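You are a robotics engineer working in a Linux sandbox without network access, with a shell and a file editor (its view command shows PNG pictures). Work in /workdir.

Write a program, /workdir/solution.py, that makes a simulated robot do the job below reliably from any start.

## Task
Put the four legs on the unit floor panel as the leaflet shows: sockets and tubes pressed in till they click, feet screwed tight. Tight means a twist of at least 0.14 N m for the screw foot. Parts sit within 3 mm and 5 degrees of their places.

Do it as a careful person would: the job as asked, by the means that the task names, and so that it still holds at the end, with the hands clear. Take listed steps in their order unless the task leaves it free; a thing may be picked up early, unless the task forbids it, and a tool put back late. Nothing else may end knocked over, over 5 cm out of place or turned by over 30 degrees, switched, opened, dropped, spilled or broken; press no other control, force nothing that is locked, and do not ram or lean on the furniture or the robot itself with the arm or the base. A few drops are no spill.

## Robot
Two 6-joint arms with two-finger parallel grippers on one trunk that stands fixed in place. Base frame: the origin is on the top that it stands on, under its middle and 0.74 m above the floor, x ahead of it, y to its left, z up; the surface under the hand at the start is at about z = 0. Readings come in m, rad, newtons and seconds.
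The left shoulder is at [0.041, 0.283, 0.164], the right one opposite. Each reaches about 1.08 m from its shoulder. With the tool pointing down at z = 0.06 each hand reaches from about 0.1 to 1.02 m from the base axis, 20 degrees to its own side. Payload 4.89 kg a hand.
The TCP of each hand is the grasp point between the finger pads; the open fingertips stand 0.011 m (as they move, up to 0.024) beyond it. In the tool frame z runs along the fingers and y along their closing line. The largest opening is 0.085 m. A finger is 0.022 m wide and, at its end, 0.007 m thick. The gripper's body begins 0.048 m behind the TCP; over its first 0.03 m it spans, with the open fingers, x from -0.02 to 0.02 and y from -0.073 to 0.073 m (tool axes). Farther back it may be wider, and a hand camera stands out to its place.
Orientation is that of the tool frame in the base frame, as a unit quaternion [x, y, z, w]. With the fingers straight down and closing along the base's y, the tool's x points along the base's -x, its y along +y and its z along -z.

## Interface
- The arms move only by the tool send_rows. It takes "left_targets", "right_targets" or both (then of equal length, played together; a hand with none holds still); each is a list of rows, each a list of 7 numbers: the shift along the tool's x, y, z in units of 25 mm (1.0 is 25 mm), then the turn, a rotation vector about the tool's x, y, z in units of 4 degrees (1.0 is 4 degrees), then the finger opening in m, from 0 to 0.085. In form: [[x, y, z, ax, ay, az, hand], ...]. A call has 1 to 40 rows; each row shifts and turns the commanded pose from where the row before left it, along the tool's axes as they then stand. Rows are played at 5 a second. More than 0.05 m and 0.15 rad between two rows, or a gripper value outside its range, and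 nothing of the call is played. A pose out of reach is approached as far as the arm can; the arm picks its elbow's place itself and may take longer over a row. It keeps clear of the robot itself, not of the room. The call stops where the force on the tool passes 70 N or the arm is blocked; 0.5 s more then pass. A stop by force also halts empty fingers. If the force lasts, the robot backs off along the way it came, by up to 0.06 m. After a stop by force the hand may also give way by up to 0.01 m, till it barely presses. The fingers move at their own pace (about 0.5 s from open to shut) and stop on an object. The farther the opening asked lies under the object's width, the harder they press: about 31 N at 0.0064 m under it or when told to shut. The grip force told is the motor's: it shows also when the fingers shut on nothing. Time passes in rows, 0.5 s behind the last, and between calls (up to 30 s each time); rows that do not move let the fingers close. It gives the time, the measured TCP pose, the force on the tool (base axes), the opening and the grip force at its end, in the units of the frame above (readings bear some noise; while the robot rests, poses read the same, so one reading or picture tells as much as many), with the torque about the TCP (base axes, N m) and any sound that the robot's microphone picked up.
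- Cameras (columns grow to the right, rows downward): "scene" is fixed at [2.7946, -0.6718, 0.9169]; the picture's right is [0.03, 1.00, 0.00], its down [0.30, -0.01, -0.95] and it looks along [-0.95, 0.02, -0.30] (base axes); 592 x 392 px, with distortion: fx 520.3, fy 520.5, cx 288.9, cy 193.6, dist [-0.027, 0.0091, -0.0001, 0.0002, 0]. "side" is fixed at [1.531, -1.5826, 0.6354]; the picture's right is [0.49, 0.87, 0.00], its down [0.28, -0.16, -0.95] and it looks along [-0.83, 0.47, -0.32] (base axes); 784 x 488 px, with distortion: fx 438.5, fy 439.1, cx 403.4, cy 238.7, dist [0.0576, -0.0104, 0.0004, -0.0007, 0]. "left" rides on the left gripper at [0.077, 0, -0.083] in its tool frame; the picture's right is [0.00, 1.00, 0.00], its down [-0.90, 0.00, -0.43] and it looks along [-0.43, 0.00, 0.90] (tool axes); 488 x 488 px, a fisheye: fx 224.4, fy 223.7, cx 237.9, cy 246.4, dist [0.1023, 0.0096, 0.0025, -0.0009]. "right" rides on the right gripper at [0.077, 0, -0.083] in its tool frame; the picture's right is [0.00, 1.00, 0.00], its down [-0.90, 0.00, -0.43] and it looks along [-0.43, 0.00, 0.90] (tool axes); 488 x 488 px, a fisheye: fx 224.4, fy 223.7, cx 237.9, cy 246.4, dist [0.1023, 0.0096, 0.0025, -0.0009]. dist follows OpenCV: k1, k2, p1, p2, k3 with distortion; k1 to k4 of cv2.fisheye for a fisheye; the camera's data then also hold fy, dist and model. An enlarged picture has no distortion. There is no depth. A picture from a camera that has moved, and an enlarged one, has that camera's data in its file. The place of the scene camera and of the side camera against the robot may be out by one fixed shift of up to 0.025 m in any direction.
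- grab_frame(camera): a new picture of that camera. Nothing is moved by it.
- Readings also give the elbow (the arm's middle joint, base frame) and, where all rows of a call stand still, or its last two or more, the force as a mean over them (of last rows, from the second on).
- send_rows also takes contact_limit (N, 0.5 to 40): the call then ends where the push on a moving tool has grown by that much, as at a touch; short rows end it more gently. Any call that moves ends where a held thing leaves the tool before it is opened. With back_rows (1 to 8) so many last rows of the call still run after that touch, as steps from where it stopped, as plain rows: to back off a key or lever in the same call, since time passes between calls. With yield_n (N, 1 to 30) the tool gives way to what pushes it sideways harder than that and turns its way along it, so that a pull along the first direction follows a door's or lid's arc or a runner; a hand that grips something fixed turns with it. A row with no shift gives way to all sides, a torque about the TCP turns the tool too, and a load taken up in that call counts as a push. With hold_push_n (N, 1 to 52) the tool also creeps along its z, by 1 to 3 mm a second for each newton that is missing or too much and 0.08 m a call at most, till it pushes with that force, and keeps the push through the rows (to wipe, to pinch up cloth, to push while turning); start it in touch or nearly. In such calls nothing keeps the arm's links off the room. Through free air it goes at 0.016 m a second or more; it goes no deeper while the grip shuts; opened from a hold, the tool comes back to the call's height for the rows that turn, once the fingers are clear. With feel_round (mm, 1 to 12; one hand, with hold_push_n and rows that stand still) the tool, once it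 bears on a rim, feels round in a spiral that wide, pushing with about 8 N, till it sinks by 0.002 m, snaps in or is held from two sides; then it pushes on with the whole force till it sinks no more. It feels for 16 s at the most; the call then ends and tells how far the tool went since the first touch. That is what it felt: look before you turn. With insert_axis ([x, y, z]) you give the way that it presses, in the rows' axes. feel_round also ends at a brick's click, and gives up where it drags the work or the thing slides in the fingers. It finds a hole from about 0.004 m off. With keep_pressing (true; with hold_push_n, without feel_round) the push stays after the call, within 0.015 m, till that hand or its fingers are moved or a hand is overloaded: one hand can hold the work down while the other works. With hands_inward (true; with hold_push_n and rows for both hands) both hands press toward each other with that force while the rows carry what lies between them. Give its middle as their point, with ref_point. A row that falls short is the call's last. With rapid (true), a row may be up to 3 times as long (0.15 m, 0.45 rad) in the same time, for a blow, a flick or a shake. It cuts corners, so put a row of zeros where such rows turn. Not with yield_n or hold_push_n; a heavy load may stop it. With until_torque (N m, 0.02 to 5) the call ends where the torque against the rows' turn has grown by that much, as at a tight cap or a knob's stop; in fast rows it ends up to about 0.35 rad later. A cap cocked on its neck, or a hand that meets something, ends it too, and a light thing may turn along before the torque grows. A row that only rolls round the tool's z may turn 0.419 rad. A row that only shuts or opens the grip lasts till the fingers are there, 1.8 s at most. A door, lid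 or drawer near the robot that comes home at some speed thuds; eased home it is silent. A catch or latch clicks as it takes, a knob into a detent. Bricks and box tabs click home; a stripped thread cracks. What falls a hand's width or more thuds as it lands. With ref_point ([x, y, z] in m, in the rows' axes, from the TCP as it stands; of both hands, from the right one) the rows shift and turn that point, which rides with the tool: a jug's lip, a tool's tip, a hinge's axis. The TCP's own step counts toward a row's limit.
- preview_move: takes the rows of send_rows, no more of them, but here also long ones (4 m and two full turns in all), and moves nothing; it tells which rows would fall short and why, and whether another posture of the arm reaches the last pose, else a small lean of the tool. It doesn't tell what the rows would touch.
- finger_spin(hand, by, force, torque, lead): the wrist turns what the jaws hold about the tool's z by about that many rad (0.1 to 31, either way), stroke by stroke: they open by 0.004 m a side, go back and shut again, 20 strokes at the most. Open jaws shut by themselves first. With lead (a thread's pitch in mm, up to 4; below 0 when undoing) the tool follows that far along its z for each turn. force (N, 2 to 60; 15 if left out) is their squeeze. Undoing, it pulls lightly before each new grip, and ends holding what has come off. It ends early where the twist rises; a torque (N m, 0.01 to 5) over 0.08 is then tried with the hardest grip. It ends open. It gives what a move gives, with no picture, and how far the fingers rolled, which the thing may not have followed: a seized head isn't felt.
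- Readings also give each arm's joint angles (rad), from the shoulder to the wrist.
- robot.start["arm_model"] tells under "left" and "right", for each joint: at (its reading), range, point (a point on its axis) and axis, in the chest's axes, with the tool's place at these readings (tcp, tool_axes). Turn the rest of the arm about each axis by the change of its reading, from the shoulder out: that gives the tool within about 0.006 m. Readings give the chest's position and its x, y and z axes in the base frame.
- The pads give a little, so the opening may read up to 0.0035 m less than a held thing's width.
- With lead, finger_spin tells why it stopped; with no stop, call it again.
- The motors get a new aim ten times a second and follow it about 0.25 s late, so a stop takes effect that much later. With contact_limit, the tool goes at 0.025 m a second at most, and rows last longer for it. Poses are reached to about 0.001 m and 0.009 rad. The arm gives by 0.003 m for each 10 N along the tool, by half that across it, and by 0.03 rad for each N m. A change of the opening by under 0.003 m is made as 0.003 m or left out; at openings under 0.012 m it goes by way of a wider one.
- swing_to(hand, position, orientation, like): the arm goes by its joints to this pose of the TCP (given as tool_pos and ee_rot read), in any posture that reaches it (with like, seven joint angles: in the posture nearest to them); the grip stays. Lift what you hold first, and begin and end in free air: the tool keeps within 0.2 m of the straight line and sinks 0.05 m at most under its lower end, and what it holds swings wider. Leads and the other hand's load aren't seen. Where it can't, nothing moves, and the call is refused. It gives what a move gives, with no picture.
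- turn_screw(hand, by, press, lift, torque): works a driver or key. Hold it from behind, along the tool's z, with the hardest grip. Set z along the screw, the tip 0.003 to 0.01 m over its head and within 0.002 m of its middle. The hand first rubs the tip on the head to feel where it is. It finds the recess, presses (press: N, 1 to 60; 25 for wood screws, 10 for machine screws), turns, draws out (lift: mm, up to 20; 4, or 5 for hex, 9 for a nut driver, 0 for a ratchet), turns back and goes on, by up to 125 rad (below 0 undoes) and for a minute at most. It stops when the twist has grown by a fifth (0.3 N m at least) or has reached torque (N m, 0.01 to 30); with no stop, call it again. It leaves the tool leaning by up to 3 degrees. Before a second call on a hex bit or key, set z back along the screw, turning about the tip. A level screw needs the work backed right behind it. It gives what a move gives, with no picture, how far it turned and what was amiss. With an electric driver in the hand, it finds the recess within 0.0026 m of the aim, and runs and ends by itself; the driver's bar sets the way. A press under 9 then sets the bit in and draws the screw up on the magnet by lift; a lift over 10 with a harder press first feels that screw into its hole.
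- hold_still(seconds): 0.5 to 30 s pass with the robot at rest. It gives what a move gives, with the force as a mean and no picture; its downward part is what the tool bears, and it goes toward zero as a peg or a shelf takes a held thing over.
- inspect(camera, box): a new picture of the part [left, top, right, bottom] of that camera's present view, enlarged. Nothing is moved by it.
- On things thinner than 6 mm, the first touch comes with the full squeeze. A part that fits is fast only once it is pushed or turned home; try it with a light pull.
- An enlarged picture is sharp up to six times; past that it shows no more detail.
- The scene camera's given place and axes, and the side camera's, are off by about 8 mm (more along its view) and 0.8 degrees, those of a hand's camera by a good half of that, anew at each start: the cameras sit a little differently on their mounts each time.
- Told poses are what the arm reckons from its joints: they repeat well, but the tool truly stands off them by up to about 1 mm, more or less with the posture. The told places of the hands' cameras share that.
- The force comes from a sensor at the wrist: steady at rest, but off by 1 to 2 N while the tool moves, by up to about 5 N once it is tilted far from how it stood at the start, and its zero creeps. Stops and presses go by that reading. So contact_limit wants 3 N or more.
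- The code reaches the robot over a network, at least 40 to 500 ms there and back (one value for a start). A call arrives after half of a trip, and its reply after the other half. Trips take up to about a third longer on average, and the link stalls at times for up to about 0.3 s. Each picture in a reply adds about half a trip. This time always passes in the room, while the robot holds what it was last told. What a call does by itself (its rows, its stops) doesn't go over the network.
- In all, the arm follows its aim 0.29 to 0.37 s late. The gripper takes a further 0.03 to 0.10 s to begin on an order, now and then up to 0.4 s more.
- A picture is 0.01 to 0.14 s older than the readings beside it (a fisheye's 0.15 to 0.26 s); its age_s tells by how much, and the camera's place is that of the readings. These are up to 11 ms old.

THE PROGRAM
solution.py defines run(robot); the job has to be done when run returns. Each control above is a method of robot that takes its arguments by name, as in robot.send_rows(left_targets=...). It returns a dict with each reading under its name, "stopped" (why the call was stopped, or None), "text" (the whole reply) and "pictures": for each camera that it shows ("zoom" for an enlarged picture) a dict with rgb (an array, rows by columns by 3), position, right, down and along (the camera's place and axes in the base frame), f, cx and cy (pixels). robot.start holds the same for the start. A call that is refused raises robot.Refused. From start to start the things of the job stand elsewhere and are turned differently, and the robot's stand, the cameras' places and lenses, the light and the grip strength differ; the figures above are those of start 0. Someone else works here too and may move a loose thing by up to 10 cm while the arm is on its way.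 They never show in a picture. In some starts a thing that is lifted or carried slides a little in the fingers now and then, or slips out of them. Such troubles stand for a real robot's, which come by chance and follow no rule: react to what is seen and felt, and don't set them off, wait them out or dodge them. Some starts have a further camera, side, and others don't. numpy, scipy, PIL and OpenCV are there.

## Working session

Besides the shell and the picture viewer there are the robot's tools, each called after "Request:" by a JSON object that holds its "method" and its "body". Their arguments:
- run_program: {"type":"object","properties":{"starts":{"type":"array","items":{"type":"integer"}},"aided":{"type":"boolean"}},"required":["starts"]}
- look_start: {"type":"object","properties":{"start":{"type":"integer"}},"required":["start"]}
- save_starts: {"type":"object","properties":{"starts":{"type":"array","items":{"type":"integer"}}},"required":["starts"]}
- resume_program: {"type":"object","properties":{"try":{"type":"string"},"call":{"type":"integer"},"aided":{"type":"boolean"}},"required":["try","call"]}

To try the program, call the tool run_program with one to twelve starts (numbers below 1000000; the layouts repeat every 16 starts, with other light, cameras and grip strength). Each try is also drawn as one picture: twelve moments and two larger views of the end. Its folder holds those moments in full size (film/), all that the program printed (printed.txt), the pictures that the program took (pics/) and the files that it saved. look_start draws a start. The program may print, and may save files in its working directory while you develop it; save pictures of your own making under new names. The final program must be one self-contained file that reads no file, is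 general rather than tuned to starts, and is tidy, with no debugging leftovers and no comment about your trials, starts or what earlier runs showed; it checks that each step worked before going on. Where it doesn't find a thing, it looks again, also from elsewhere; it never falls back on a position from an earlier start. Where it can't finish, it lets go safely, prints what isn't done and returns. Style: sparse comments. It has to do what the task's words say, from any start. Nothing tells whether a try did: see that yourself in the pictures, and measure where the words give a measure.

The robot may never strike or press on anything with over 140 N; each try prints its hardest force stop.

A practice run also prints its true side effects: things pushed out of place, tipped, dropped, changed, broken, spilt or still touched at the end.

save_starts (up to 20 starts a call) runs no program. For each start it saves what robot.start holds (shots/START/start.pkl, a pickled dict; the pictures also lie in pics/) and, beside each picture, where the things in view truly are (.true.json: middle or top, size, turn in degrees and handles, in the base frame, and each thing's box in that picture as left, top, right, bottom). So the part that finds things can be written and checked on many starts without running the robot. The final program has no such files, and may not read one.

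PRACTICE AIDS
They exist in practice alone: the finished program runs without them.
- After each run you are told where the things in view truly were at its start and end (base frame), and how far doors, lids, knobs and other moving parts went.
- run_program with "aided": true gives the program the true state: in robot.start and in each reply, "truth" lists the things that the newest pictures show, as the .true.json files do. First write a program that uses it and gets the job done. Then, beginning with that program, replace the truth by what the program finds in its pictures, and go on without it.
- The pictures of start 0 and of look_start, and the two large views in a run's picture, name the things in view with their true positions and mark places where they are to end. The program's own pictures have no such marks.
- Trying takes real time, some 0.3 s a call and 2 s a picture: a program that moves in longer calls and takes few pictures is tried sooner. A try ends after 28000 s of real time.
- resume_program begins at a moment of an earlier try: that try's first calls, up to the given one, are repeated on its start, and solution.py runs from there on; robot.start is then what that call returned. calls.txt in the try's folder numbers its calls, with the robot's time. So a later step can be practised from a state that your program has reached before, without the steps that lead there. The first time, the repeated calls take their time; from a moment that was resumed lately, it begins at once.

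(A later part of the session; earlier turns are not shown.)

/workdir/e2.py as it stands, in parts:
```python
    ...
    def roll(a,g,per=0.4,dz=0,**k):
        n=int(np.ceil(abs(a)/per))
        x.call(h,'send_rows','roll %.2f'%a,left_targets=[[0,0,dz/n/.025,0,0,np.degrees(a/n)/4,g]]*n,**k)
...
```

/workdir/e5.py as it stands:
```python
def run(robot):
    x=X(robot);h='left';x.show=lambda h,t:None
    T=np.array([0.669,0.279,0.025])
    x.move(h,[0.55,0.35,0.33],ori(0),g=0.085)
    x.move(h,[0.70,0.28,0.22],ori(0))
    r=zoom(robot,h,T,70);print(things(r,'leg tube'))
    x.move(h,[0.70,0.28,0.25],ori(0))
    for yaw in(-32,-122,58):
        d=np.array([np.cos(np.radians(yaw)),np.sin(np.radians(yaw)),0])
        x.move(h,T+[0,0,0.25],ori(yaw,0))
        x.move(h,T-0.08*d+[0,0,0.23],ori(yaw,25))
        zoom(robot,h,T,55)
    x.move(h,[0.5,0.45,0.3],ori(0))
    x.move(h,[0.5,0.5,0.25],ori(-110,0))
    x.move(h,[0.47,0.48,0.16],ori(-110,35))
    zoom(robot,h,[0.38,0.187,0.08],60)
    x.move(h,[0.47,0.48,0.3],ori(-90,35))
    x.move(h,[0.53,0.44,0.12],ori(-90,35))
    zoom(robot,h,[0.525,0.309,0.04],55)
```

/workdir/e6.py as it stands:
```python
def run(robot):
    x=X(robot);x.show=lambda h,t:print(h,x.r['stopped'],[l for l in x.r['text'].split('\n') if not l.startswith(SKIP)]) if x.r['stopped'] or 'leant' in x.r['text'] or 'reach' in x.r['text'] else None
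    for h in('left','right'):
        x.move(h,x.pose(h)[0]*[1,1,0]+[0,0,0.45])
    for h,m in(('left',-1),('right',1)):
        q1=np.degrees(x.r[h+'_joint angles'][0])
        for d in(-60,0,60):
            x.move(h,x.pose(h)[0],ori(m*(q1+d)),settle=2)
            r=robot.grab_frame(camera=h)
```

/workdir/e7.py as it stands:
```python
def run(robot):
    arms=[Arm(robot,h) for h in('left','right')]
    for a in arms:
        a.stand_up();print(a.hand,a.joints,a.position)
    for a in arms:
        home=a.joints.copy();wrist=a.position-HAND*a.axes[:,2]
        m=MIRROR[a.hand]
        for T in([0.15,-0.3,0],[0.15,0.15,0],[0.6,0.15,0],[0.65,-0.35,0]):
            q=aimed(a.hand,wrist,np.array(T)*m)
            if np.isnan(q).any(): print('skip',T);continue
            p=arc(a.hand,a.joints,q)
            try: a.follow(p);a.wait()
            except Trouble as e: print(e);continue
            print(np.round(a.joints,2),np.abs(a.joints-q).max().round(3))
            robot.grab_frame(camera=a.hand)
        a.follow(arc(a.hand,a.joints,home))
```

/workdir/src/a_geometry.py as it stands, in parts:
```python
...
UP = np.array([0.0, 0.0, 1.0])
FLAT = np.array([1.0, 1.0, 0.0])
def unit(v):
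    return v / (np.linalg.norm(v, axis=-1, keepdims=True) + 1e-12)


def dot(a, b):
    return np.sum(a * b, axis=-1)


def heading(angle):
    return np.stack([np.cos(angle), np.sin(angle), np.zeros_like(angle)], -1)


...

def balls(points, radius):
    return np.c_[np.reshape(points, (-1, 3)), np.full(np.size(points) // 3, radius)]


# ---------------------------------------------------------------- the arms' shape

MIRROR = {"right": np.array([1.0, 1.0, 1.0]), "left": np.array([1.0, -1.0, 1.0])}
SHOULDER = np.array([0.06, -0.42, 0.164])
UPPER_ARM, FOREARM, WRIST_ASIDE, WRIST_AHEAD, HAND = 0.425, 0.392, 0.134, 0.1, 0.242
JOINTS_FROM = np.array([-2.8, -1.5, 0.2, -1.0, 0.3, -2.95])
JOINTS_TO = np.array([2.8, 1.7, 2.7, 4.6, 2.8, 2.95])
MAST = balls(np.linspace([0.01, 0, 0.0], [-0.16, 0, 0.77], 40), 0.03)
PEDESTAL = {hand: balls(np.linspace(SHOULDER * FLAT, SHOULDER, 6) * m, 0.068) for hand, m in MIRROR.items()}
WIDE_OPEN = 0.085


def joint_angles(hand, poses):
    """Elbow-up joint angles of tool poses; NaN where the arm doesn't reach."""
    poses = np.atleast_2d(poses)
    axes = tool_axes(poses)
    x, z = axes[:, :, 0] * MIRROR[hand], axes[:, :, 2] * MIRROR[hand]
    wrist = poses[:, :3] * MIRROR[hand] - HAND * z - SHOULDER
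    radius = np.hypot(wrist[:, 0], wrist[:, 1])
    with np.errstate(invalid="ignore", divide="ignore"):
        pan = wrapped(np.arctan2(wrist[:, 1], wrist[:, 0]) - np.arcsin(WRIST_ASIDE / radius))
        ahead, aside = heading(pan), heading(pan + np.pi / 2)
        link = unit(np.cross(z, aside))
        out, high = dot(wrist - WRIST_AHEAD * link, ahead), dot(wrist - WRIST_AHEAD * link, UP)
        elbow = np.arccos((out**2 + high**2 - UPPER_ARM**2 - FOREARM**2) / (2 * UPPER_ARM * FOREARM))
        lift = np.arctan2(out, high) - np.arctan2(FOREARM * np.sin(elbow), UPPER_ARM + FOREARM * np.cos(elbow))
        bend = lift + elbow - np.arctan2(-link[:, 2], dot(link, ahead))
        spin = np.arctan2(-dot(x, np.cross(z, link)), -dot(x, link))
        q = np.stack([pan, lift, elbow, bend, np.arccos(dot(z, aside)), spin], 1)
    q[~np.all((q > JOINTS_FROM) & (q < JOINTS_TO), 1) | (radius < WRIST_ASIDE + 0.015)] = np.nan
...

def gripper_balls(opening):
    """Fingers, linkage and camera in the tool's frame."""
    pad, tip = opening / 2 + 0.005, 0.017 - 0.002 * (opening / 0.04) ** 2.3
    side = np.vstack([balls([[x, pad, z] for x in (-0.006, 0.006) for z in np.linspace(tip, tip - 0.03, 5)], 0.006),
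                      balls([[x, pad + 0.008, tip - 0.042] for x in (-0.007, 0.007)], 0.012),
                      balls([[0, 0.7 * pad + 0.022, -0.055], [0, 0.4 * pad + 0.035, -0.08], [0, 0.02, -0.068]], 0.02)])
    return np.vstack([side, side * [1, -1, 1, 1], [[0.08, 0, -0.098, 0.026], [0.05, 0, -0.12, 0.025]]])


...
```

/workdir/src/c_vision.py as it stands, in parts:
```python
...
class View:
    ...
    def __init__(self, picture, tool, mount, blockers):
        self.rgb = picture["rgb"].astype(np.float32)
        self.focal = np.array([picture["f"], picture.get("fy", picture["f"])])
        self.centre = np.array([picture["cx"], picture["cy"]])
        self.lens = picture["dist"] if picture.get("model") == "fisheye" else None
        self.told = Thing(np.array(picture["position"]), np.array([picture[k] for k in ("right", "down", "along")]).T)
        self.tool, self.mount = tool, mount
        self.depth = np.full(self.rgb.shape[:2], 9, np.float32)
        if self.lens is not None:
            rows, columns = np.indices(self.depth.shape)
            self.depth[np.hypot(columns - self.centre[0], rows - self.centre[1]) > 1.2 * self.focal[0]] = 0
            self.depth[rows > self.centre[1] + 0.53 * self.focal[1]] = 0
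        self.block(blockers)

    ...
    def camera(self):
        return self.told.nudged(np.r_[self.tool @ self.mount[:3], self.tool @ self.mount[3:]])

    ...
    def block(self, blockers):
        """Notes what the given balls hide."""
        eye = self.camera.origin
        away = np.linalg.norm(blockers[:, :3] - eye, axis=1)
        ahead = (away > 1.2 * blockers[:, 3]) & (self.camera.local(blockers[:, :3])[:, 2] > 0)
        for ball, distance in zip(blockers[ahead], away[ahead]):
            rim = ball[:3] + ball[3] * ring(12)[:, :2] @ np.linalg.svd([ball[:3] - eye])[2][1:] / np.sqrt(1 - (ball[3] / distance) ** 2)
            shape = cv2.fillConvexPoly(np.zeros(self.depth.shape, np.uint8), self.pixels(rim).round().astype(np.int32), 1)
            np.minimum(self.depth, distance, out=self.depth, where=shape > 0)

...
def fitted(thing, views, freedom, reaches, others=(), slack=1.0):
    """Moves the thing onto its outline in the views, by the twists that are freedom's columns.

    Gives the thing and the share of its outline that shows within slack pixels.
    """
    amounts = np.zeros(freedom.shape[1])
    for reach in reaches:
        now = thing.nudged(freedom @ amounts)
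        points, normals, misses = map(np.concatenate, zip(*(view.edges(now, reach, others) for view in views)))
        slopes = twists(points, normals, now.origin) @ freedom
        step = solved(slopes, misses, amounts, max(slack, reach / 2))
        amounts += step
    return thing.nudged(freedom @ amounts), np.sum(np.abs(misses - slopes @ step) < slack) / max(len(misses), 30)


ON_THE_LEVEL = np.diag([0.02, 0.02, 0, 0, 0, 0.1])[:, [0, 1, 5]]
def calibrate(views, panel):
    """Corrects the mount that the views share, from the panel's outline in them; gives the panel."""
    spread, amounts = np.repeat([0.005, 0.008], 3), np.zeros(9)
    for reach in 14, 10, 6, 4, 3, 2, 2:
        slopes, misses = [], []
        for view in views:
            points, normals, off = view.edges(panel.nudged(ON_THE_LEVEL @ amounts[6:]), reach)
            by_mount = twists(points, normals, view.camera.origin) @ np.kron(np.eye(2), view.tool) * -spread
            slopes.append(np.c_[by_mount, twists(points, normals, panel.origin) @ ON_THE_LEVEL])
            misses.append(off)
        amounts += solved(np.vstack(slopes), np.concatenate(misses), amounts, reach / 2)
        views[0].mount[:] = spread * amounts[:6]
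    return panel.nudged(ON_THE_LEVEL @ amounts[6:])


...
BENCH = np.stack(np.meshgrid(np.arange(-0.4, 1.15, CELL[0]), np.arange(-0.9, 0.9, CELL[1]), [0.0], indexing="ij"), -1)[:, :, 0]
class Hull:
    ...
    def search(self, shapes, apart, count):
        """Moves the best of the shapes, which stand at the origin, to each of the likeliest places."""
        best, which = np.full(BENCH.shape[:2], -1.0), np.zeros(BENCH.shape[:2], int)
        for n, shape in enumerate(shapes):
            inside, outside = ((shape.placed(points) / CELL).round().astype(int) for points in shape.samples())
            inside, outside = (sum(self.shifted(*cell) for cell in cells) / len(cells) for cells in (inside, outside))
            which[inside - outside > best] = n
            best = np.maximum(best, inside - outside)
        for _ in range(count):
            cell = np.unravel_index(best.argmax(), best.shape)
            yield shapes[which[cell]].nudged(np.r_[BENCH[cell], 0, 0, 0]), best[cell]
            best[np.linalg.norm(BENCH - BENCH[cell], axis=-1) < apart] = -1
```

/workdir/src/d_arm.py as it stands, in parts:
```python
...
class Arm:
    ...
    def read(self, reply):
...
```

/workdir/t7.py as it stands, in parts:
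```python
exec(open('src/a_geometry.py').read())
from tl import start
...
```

```bash
cd /workdir && grep -n "hold_push\|until_torque\|contact_limit" e5.py e6.py e7.py e4.py xlib.py | cut -c1-220 | head -40; tail -30 runs/007_start13/printed.txt | cut -c1-250
```

```text
e4.py:41:            x.still(h,5,hold_push_n=22 if name!='screw foot' else 6,feel_round=5,insert_axis=ax,tag='!')
send_rows roll 0.04 t=169.3 p=[0.6437, 0.1807, 0.1427] z=[ 0.0038 -0.0011] F=[-0.2, 0.0, 0.1] T=[-0.03, -0.03, 0.08] w=0.0532 g=44.8 q7=-0.405 stop=None []
hold_still  t=170.7 p=[0.6437, 0.1807, 0.1427] z=[ 0.0038 -0.0011] F=[-0.3, -0.2, 0.0] T=[0.01, -0.05, 0.08] w=0.0532 g=44.0 q7=-0.407 stop=None []
send_rows roll 0.04 t=171.9 p=[0.6437, 0.1807, 0.1427] z=[ 0.0038 -0.0012] F=[-0.3, 0.1, 0.2] T=[-0.03, -0.05, 0.12] w=0.0532 g=44.8 q7=-0.442 stop=None []
hold_still  t=173.3 p=[0.6437, 0.1807, 0.1427] z=[ 0.0038 -0.0012] F=[-0.2, -0.1, 0.4] T=[0.0, -0.04, 0.1] w=0.0532 g=43.6 q7=-0.442 stop=None []
[('unit floor panel', [0.513, 0.18, 0.009], 134.0, 0), ('leg tube', [0.644, 0.18, 0.074], 134.0, 0), ('screw foot', [0.644, 0.18, 0.117], 154.0, 0), ('leg socket', [0.644, 0.18, 0.027], 138.0, 0)]
send_rows roll 0.04 t=175.2 p=[0.6437, 0.1807, 0.1427] z=[ 0.0032 -0.0032] F=[-0.1, 0.0, 0.2] T=[-0.02, -0.02, 0.14] w=0.0532 g=44.4 q7=-0.473 stop=None []
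hold_still  t=176.6 p=[0.6437, 0.1807, 0.1427] z=[ 0.0032 -0.0032] F=[-0.1, -0.2, 0.5] T=[0.01, -0.02, 0.12] w=0.0532 g=43.6 q7=-0.473 stop=None []
send_rows roll 0.04 t=177.8 p=[0.6437, 0.1807, 0.1427] z=[ 0.0031 -0.0032] F=[-0.1, 0.2, 0.3] T=[-0.05, -0.02, 0.16] w=0.0532 g=44.8 q7=-0.511 stop=None []
hold_still  t=179.2 p=[0.6437, 0.1807, 0.1427] z=[ 0.0031 -0.0032] F=[-0.1, -0.1, 0.2] T=[-0.01, -0.01, 0.15] w=0.0532 g=44.2 q7=-0.511 stop=None []
send_rows roll 0.04 t=180.4 p=[0.6437, 0.1807, 0.1427] z=[ 0.0012 -0.0026] F=[-0.4, -0.2, 0.3] T=[0.0, -0.06, 0.18] w=0.0532 g=44.5 q7=-0.543 stop=None []
hold_still  t=181.8 p=[0.6437, 0.1807, 0.1427] z=[ 0.0012 -0.0026] F=[-0.2, -0.2, -0.2] T=[0.0, -0.05, 0.15] w=0.0532 g=44.2 q7=-0.543 stop=None []
[('unit floor panel', [0.513, 0.18, 0.009], 134.0, 0), ('leg tube', [0.644, 0.18, 0.074], 134.0, 0), ('screw foot', [0.644, 0.18, 0.116], 148.0, 0), ('leg socket', [0.644, 0.18, 0.027], 138.0, 0)]
send_rows roll 0.04 t=183.7 p=[0.6437, 0.1807, 0.1426] z=[ 0.003  -0.0033] F=[-0.1, -0.1, 0.0] T=[-0.02, -0.02, 0.19] w=0.0532 g=44.8 q7=-0.579 stop=None []
hold_still  t=185.1 p=[0.6437, 0.1807, 0.1426] z=[ 0.003  -0.0033] F=[0.3, -0.2, -0.2] T=[0.01, 0.04, 0.18] w=0.0532 g=44.7 q7=-0.579 stop=None []
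send_rows roll 0.04 t=186.3 p=[0.6437, 0.1807, 0.1426] z=[ 0.0029 -0.0034] F=[-0.3, -0.1, 0.2] T=[-0.01, -0.05, 0.2] w=0.0532 g=44.6 q7=-0.611 stop=None []
hold_still  t=187.7 p=[0.6437, 0.1807, 0.1426] z=[ 0.0029 -0.0034] F=[-0.2, -0.3, 0.1] T=[0.02, -0.04, 0.2] w=0.0532 g=44.2 q7=-0.613 stop=None []
send_rows roll 0.04 t=189.0 p=[0.6437, 0.1807, 0.1426] z=[ 0.0029 -0.0034] F=[0.1, -0.2, 0.1] T=[0.01, 0.01, 0.23] w=0.0532 g=44.5 q7=-0.642 stop=None []
hold_still  t=190.3 p=[0.6437, 0.1807, 0.1426] z=[ 0.0029 -0.0034] F=[0.2, -0.2, 0.1] T=[0.02, 0.02, 0.22] w=0.0532 g=44.6 q7=-0.644 stop=None []
[('unit floor panel', [0.513, 0.18, 0.009], 134.0, 0), ('leg tube', [0.644, 0.18, 0.074], 134.0, 0), ('screw foot', [0.644, 0.18, 0.116], 143.0, 0), ('leg socket', [0.644, 0.18, 0.027], 138.0, 0)]
send_rows roll 0.04 t=192.3 p=[0.6437, 0.1807, 0.1426] z=[ 0.0028 -0.0035] F=[0.3, -0.2, 0.3] T=[0.0, 0.05, 0.23] w=0.0532 g=44.8 q7=-0.684 stop=None []
hold_still  t=193.8 p=[0.6437, 0.1807, 0.1426] z=[ 0.0028 -0.0035] F=[0.7, -0.4, 0.2] T=[0.04, 0.09, 0.2] w=0.0532 g=44.0 q7=-0.684 stop=None []
send_rows roll 0.04 t=195.0 p=[0.6437, 0.1807, 0.1425] z=[ 0.0028 -0.0035] F=[0.2, -0.4, 0.1] T=[0.03, 0.02, 0.24] w=0.0532 g=44.3 q7=-0.716 stop=None []
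hold_still  t=196.4 p=[0.6437, 0.1807, 0.1425] z=[ 0.0028 -0.0035] F=[0.2, -0.4, 0.2] T=[0.04, 0.03, 0.25] w=0.0532 g=44.3 q7=-0.716 stop=None []
send_rows roll 0.04 t=197.7 p=[0.6437, 0.1807, 0.1425] z=[ 0.0027 -0.0036] F=[0.2, -0.5, 0.3] T=[0.05, 0.01, 0.25] w=0.0532 g=44.5 q7=-0.752 stop=None []
hold_still  t=199.1 p=[0.6437, 0.1807, 0.1425] z=[ 0.0027 -0.0036] F=[0.2, -0.6, -0.3] T=[0.06, 0.02, 0.2] w=0.0532 g=44.3 q7=-0.754 stop=None []
[('unit floor panel', [0.513, 0.18, 0.009], 134.0, 0), ('leg tube', [0.644, 0.18, 0.074], 134.0, 0), ('screw foot', [0.644, 0.18, 0.116], 137.0, 0), ('leg socket', [0.644, 0.18, 0.027], 138.0, 0)]
send_rows roll 0.04 t=201.0 p=[0.6437, 0.1807, 0.1425] z=[ 0.0008 -0.0027] F=[-0.3, -0.3, 0.0] T=[0.01, -0.04, 0.25] w=0.0532 g=44.8 q7=-0.787 stop=None []
hold_still  t=202.3 p=[0.6437, 0.1807, 0.1425] z=[ 0.0008 -0.0027] F=[-0.1, -0.5, -0.2] T=[0.04, -0.04, 0.25] w=0.0532 g=44.6 q7=-0.787 stop=None []
send_rows roll 0.04 t=203.6 p=[0.6435, 0.1803, 0.1425] z=[ 0.0008 -0.0027] F=[-0.9, -2.1, 0.3] T=[0.05, 0.03, 0.61] w=0.0532 g=43.9 q7=-0.812 stop=None []
hold_still  t=205.0 p=[0.6435, 0.1804, 0.1425] z=[ 0.0008 -0.0027] F=[-1.4, -2.5, 0.3] T=[0.05, -0.02, 0.58] w=0.0532 g=44.4 q7=-0.815 stop=None []
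```

```bash
cd /workdir && python3 - <<'EOF'
s=open('src/a_geometry.py').read()
s=s.replace('''def gripper_balls(opening):
    """Fingers, linkage and camera in the tool's frame."""
    pad, tip = opening / 2 + 0.005, 0.017 - 0.002 * (opening / 0.04) ** 2.3
''','''def fingertip(opening):
    return 0.023 - 0.002 * (opening / 0.04) ** 2.3


def gripper_balls(opening):
    """Fingers, linkage and camera in the tool's frame."""
    pad, tip = opening / 2 + 0.005, fingertip(opening) - 0.006
''')
s=s.replace('''def balls(points, radius):
    return np.c_[np.reshape(points, (-1, 3)), np.full(np.size(points) // 3, radius)]
''','''def balls(points, radius):
    return np.c_[np.reshape(points, (-1, 3)), np.full(np.size(points) // 3, radius)]


def swollen(body, by):
    return body + [0, 0, 0, by]


@dataclass(eq=False)
class Frame:
    origin: np.ndarray
    axes: np.ndarray

    @property
    def pose(self):
        return np.r_[self.origin, Rotation.from_matrix(self.axes * [-1, 1, -1]).as_euler("ZYX") * [1, -1, 1]]

    def placed(self, points):
        return self.origin + points @ self.axes.T

    def local(self, points):
        return (points - self.origin) @ self.axes

    def carrying(self, other):
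        """A thing given in this frame, as it stands outside."""
        return replace(other, origin=self.placed(other.origin), axes=self.axes @ other.axes)

    def seeing(self, other):
        return replace(other, origin=self.local(other.origin), axes=self.axes.T @ other.axes)

    def nudged(self, shift, turn=(0, 0, 0)):
        return replace(self, origin=self.origin + shift, axes=Rotation.from_rotvec(turn).as_matrix() @ self.axes)
''')
open('src/a_geometry.py','w').write(s)
EOF
cat > src/b_things.py <<'EOF'


# ---------------------------------------------------------------- the things on the bench
# In its own frame, each gives its outline (points, tangents, ways to the brighter side) and
# samples (points inside it, points around it); balls() is its bulk where it stands.

RED, BLUE = 0, 2


@dataclass(frozen=True)
class Kind:
    """A part's shape and heights; lengths along it count from the end that goes in."""
    name: str
    profile: tuple   # cylinders: radius, from, to
    width: float     # between the fingers
    held_from: float  # how far down it the fingers go
    sunk: float      # how much of it the parts board hides
    stored: float    # height of its lower end on the parts board
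    mouth: float     # height of the rim that it enters
    home: float      # height of its lower end when fitted


SOCKET = Kind("socket", ((0.006, 0, 0.012), (0.029, 0.012, 0.015), (0.021, 0.015, 0.042)),
              width=0.042, held_from=0.021, sunk=0.012, stored=0.011, mouth=0.018, home=0.006)
TUBE = Kind("tube", ((0.016, 0, 0.1),),
            width=0.032, held_from=0.052, sunk=0, stored=0.009, mouth=0.048, home=0.024)
FOOT = Kind("foot", ((0.011, 0, 0.032), (0.0265, 0.032, 0.048)),
            width=0.054, held_from=0.036, sunk=0.032, stored=0.013, mouth=0.124, home=0.092)
KINDS = (SOCKET, TUBE, FOOT)


def ring(count):
    return heading(np.arange(count) * 2 * np.pi / count)


def grid(*axes):
    return np.array(list(itertools.product(*axes)))


def border(corners, spacing):
    points, tangents = [], []
    for a, b in zip(corners, np.roll(corners, -1, 0)):
        points.append(np.linspace(a, b, int(np.linalg.norm(b - a) / spacing))[1:-1])
        tangents.append(np.tile(unit(b - a), (len(points[-1]), 1)))
    return np.vstack(points), np.vstack(tangents), corners.mean(0) - np.vstack(points)


class Panel(Frame):
    channel = BLUE
    half, top, bore = np.array([0.132, 0.141, 0]), 0.018 * UP, 0.007
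    square = np.array([[1, 1, 0], [-1, 1, 0], [-1, -1, 0], [1, -1, 0]])
    holes = square * [0.09, 0.095, 0] + top

    def outline(self, eye):
        out = np.tile(ring(16), (4, 1))
        rims = np.repeat(self.holes, 16, 0) + self.bore * out, np.cross(UP, out), out
        return map(np.vstack, zip(border(self.square * self.half + self.top, 0.008), rims))

    def samples(self):
        spread = np.linspace(-0.92, 0.92, 9)
        around = border(self.square * (self.half + 0.014) + self.top, 0.02)[0]
        return grid(spread, spread, [0]) * self.half + self.top, np.vstack([around] + 3 * [self.holes])


class Stand(Frame):
    """The leaflet, or a sign like it: a leaning sheet with two ribs behind it."""
    channel = BLUE
    corners = np.array([[-0.211, -0.096, 0.004], [0.211, -0.096, 0.004], [0.211, 0.056, 0.265], [-0.211, 0.056, 0.265]])

    def sheet(self, along, up):
        return self.corners[0] + grid(along, up) @ (self.corners[[1, 3]] - self.corners[0])

    def outline(self, eye):
        return border(self.corners, 0.012)

    def samples(self):
        around = [self.sheet([-0.06, 1.06], np.linspace(0.15, 1, 6)), self.sheet(np.linspace(0, 1, 9), [1.08])]
        return self.sheet(np.linspace(0.03, 0.97, 9), np.linspace(0.15, 0.95, 6)), np.vstack(around)

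    def balls(self):
        ribs = [np.linspace([x, 0.096, 0], [x, 0.056, 0.26], 12) for x in (-0.14, 0.14)]
        return balls(self.placed(np.vstack([self.sheet(np.linspace(0, 1, 22), np.linspace(0, 1, 14)), *ribs])), 0.004)


@dataclass(eq=False)
class Part(Frame):
    kind: Kind
    sunk: float = 0.0
    channel = RED

    @property
    def profile(self):
        return [cylinder for cylinder in self.kind.profile if cylinder[2] > self.sunk]

    @property
    def length(self):
        return self.kind.profile[-1][2]

    @property
    def middle(self):
        return self.placed(self.length / 2 * UP)

    def covers(self, eye, points):
        """Which lines from the eye through the points meet the part; all in its own frame."""
        rays = points - eye
        nearest = -dot(eye * FLAT, rays) / (dot(rays * FLAT, rays) + 1e-12)
        met = np.zeros(nearest.shape, bool)
        for radius, low, high in self.profile:
            ends = np.sort([(z - eye[2]) / (rays[..., 2] + 1e-12) for z in (low, high)], 0)
            met |= np.linalg.norm((eye + np.clip(nearest, *ends)[..., None] * rays) * FLAT, axis=-1) < radius
        return met

    def outline(self, eye):
        pieces = []
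        for radius, low, high in self.profile:
            out = ring(int(2000 * radius))
            pieces += [(radius * out + z * UP, np.cross(UP, out), radius * out + (z - (low + high) / 2) * UP)
                       for z in (low, high)]
            heights = np.arange(low + 0.002, high, 0.003)[:, None] * UP
            if np.hypot(*eye[:2]) > radius:
                aside = np.arctan2(eye[1], eye[0]) + np.arccos(radius / np.hypot(*eye[:2])) * np.array([-1, 1])
                pieces += [(radius * side + heights, UP + 0 * heights, side + 0 * heights) for side in heading(aside)]
        points, tangents, out = map(np.vstack, zip(*pieces))
        across = unit(np.cross(points - eye, tangents))
        free = ~self.covers(eye, points + 0.0003 * across * np.sign(dot(across, out))[:, None])
        return points[free], tangents[free], out[free]

    def samples(self):
        hoops = [(radius, z) for radius, low, high in self.profile
                 for z in np.linspace(low, high, int((high - low) / 0.025) + 3)[1:-1]]
        widest = max(hoops)[0]
        around = [((radius + widest) / 2 + 0.009, z) for radius, z in hoops]
        around += [(hoops[0][0] / 2, self.sunk - 0.012), (hoops[-1][0] / 2, self.length + 0.012)]
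        return (np.vstack([(radius - 0.004) * ring(8) + z * UP for radius, z in hoops]),
                np.vstack([radius * ring(8) + z * UP for radius, z in around]))

    def balls(self):
        hoops = [(radius - 0.006) * ring(int(400 * radius)) + z * UP for radius, low, high in self.profile
                 for z in np.linspace(max(low + 0.006, high - 0.1), high - 0.006, int((high - low) / 0.02) + 1)]
        return balls(self.placed(np.vstack(hoops)), 0.006)


def level(cls, yaw):
    return cls(np.zeros(3), Rotation.from_rotvec(yaw * UP).as_matrix())


def upright(kind, point, height):
    return Part(point * FLAT + height * UP, np.eye(3), kind, kind.sunk)
EOF
python3 - <<'EOF'
s=open('/workdir/src/c_vision.py').read()
s=s.replace("Thing(np.array(picture","Frame(np.array(picture")
s=s.replace("self.told.nudged(np.r_[self.tool @ self.mount[:3], self.tool @ self.mount[3:]])","self.told.nudged(self.tool @ self.mount[:3], self.tool @ self.mount[3:])")
s=s.replace("thing.nudged(freedom @ amounts)","thing.nudged(*np.split(freedom @ amounts, 2))")
s=s.replace("panel.nudged(ON_THE_LEVEL @ amounts[6:])","panel.nudged(*np.split(ON_THE_LEVEL @ amounts[6:], 2))")
s=s.replace(".nudged(np.r_[BENCH[cell], 0, 0, 0])",".nudged(BENCH[cell])")
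s=s.replace("np.minimum(self.depth, distance, out=self.depth, where=shape > 0)","np.minimum(self.depth, distance * (distance > 0.14), out=self.depth, where=shape > 0)")
s=s.replace('''        """Notes what the given balls hide."""''','''        """Notes what the given balls hide; the gripper's hide what is before them, too."""''')
open('/workdir/src/c_vision.py','w').write(s)
EOF
cat src/c_vision.py | sed -n 1,30p
```

```text
# ---------------------------------------------------------------- seeing

class View:
    """A picture of a hand's camera; mount is how far that camera sits off its told place, in tool axes."""

    def __init__(self, picture, tool, mount, blockers):
        self.rgb = picture["rgb"].astype(np.float32)
        self.focal = np.array([picture["f"], picture.get("fy", picture["f"])])
        self.centre = np.array([picture["cx"], picture["cy"]])
        self.lens = picture["dist"] if picture.get("model") == "fisheye" else None
        self.told = Frame(np.array(picture["position"]), np.array([picture[k] for k in ("right", "down", "along")]).T)
        self.tool, self.mount = tool, mount
        self.depth = np.full(self.rgb.shape[:2], 9, np.float32)
        if self.lens is not None:
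            rows, columns = np.indices(self.depth.shape)
            self.depth[np.hypot(columns - self.centre[0], rows - self.centre[1]) > 1.2 * self.focal[0]] = 0
            self.depth[rows > self.centre[1] + 0.53 * self.focal[1]] = 0
        self.block(blockers)

    @property
    def camera(self):
        return self.told.nudged(self.tool @ self.mount[:3], self.tool @ self.mount[3:])

    def pixels(self, points):
        x, y, z = np.moveaxis(self.camera.local(points), -1, 0)
        off = np.hypot(x, y) + 1e-9
        angle = np.arctan2(off, z)
        if self.lens is None:
```

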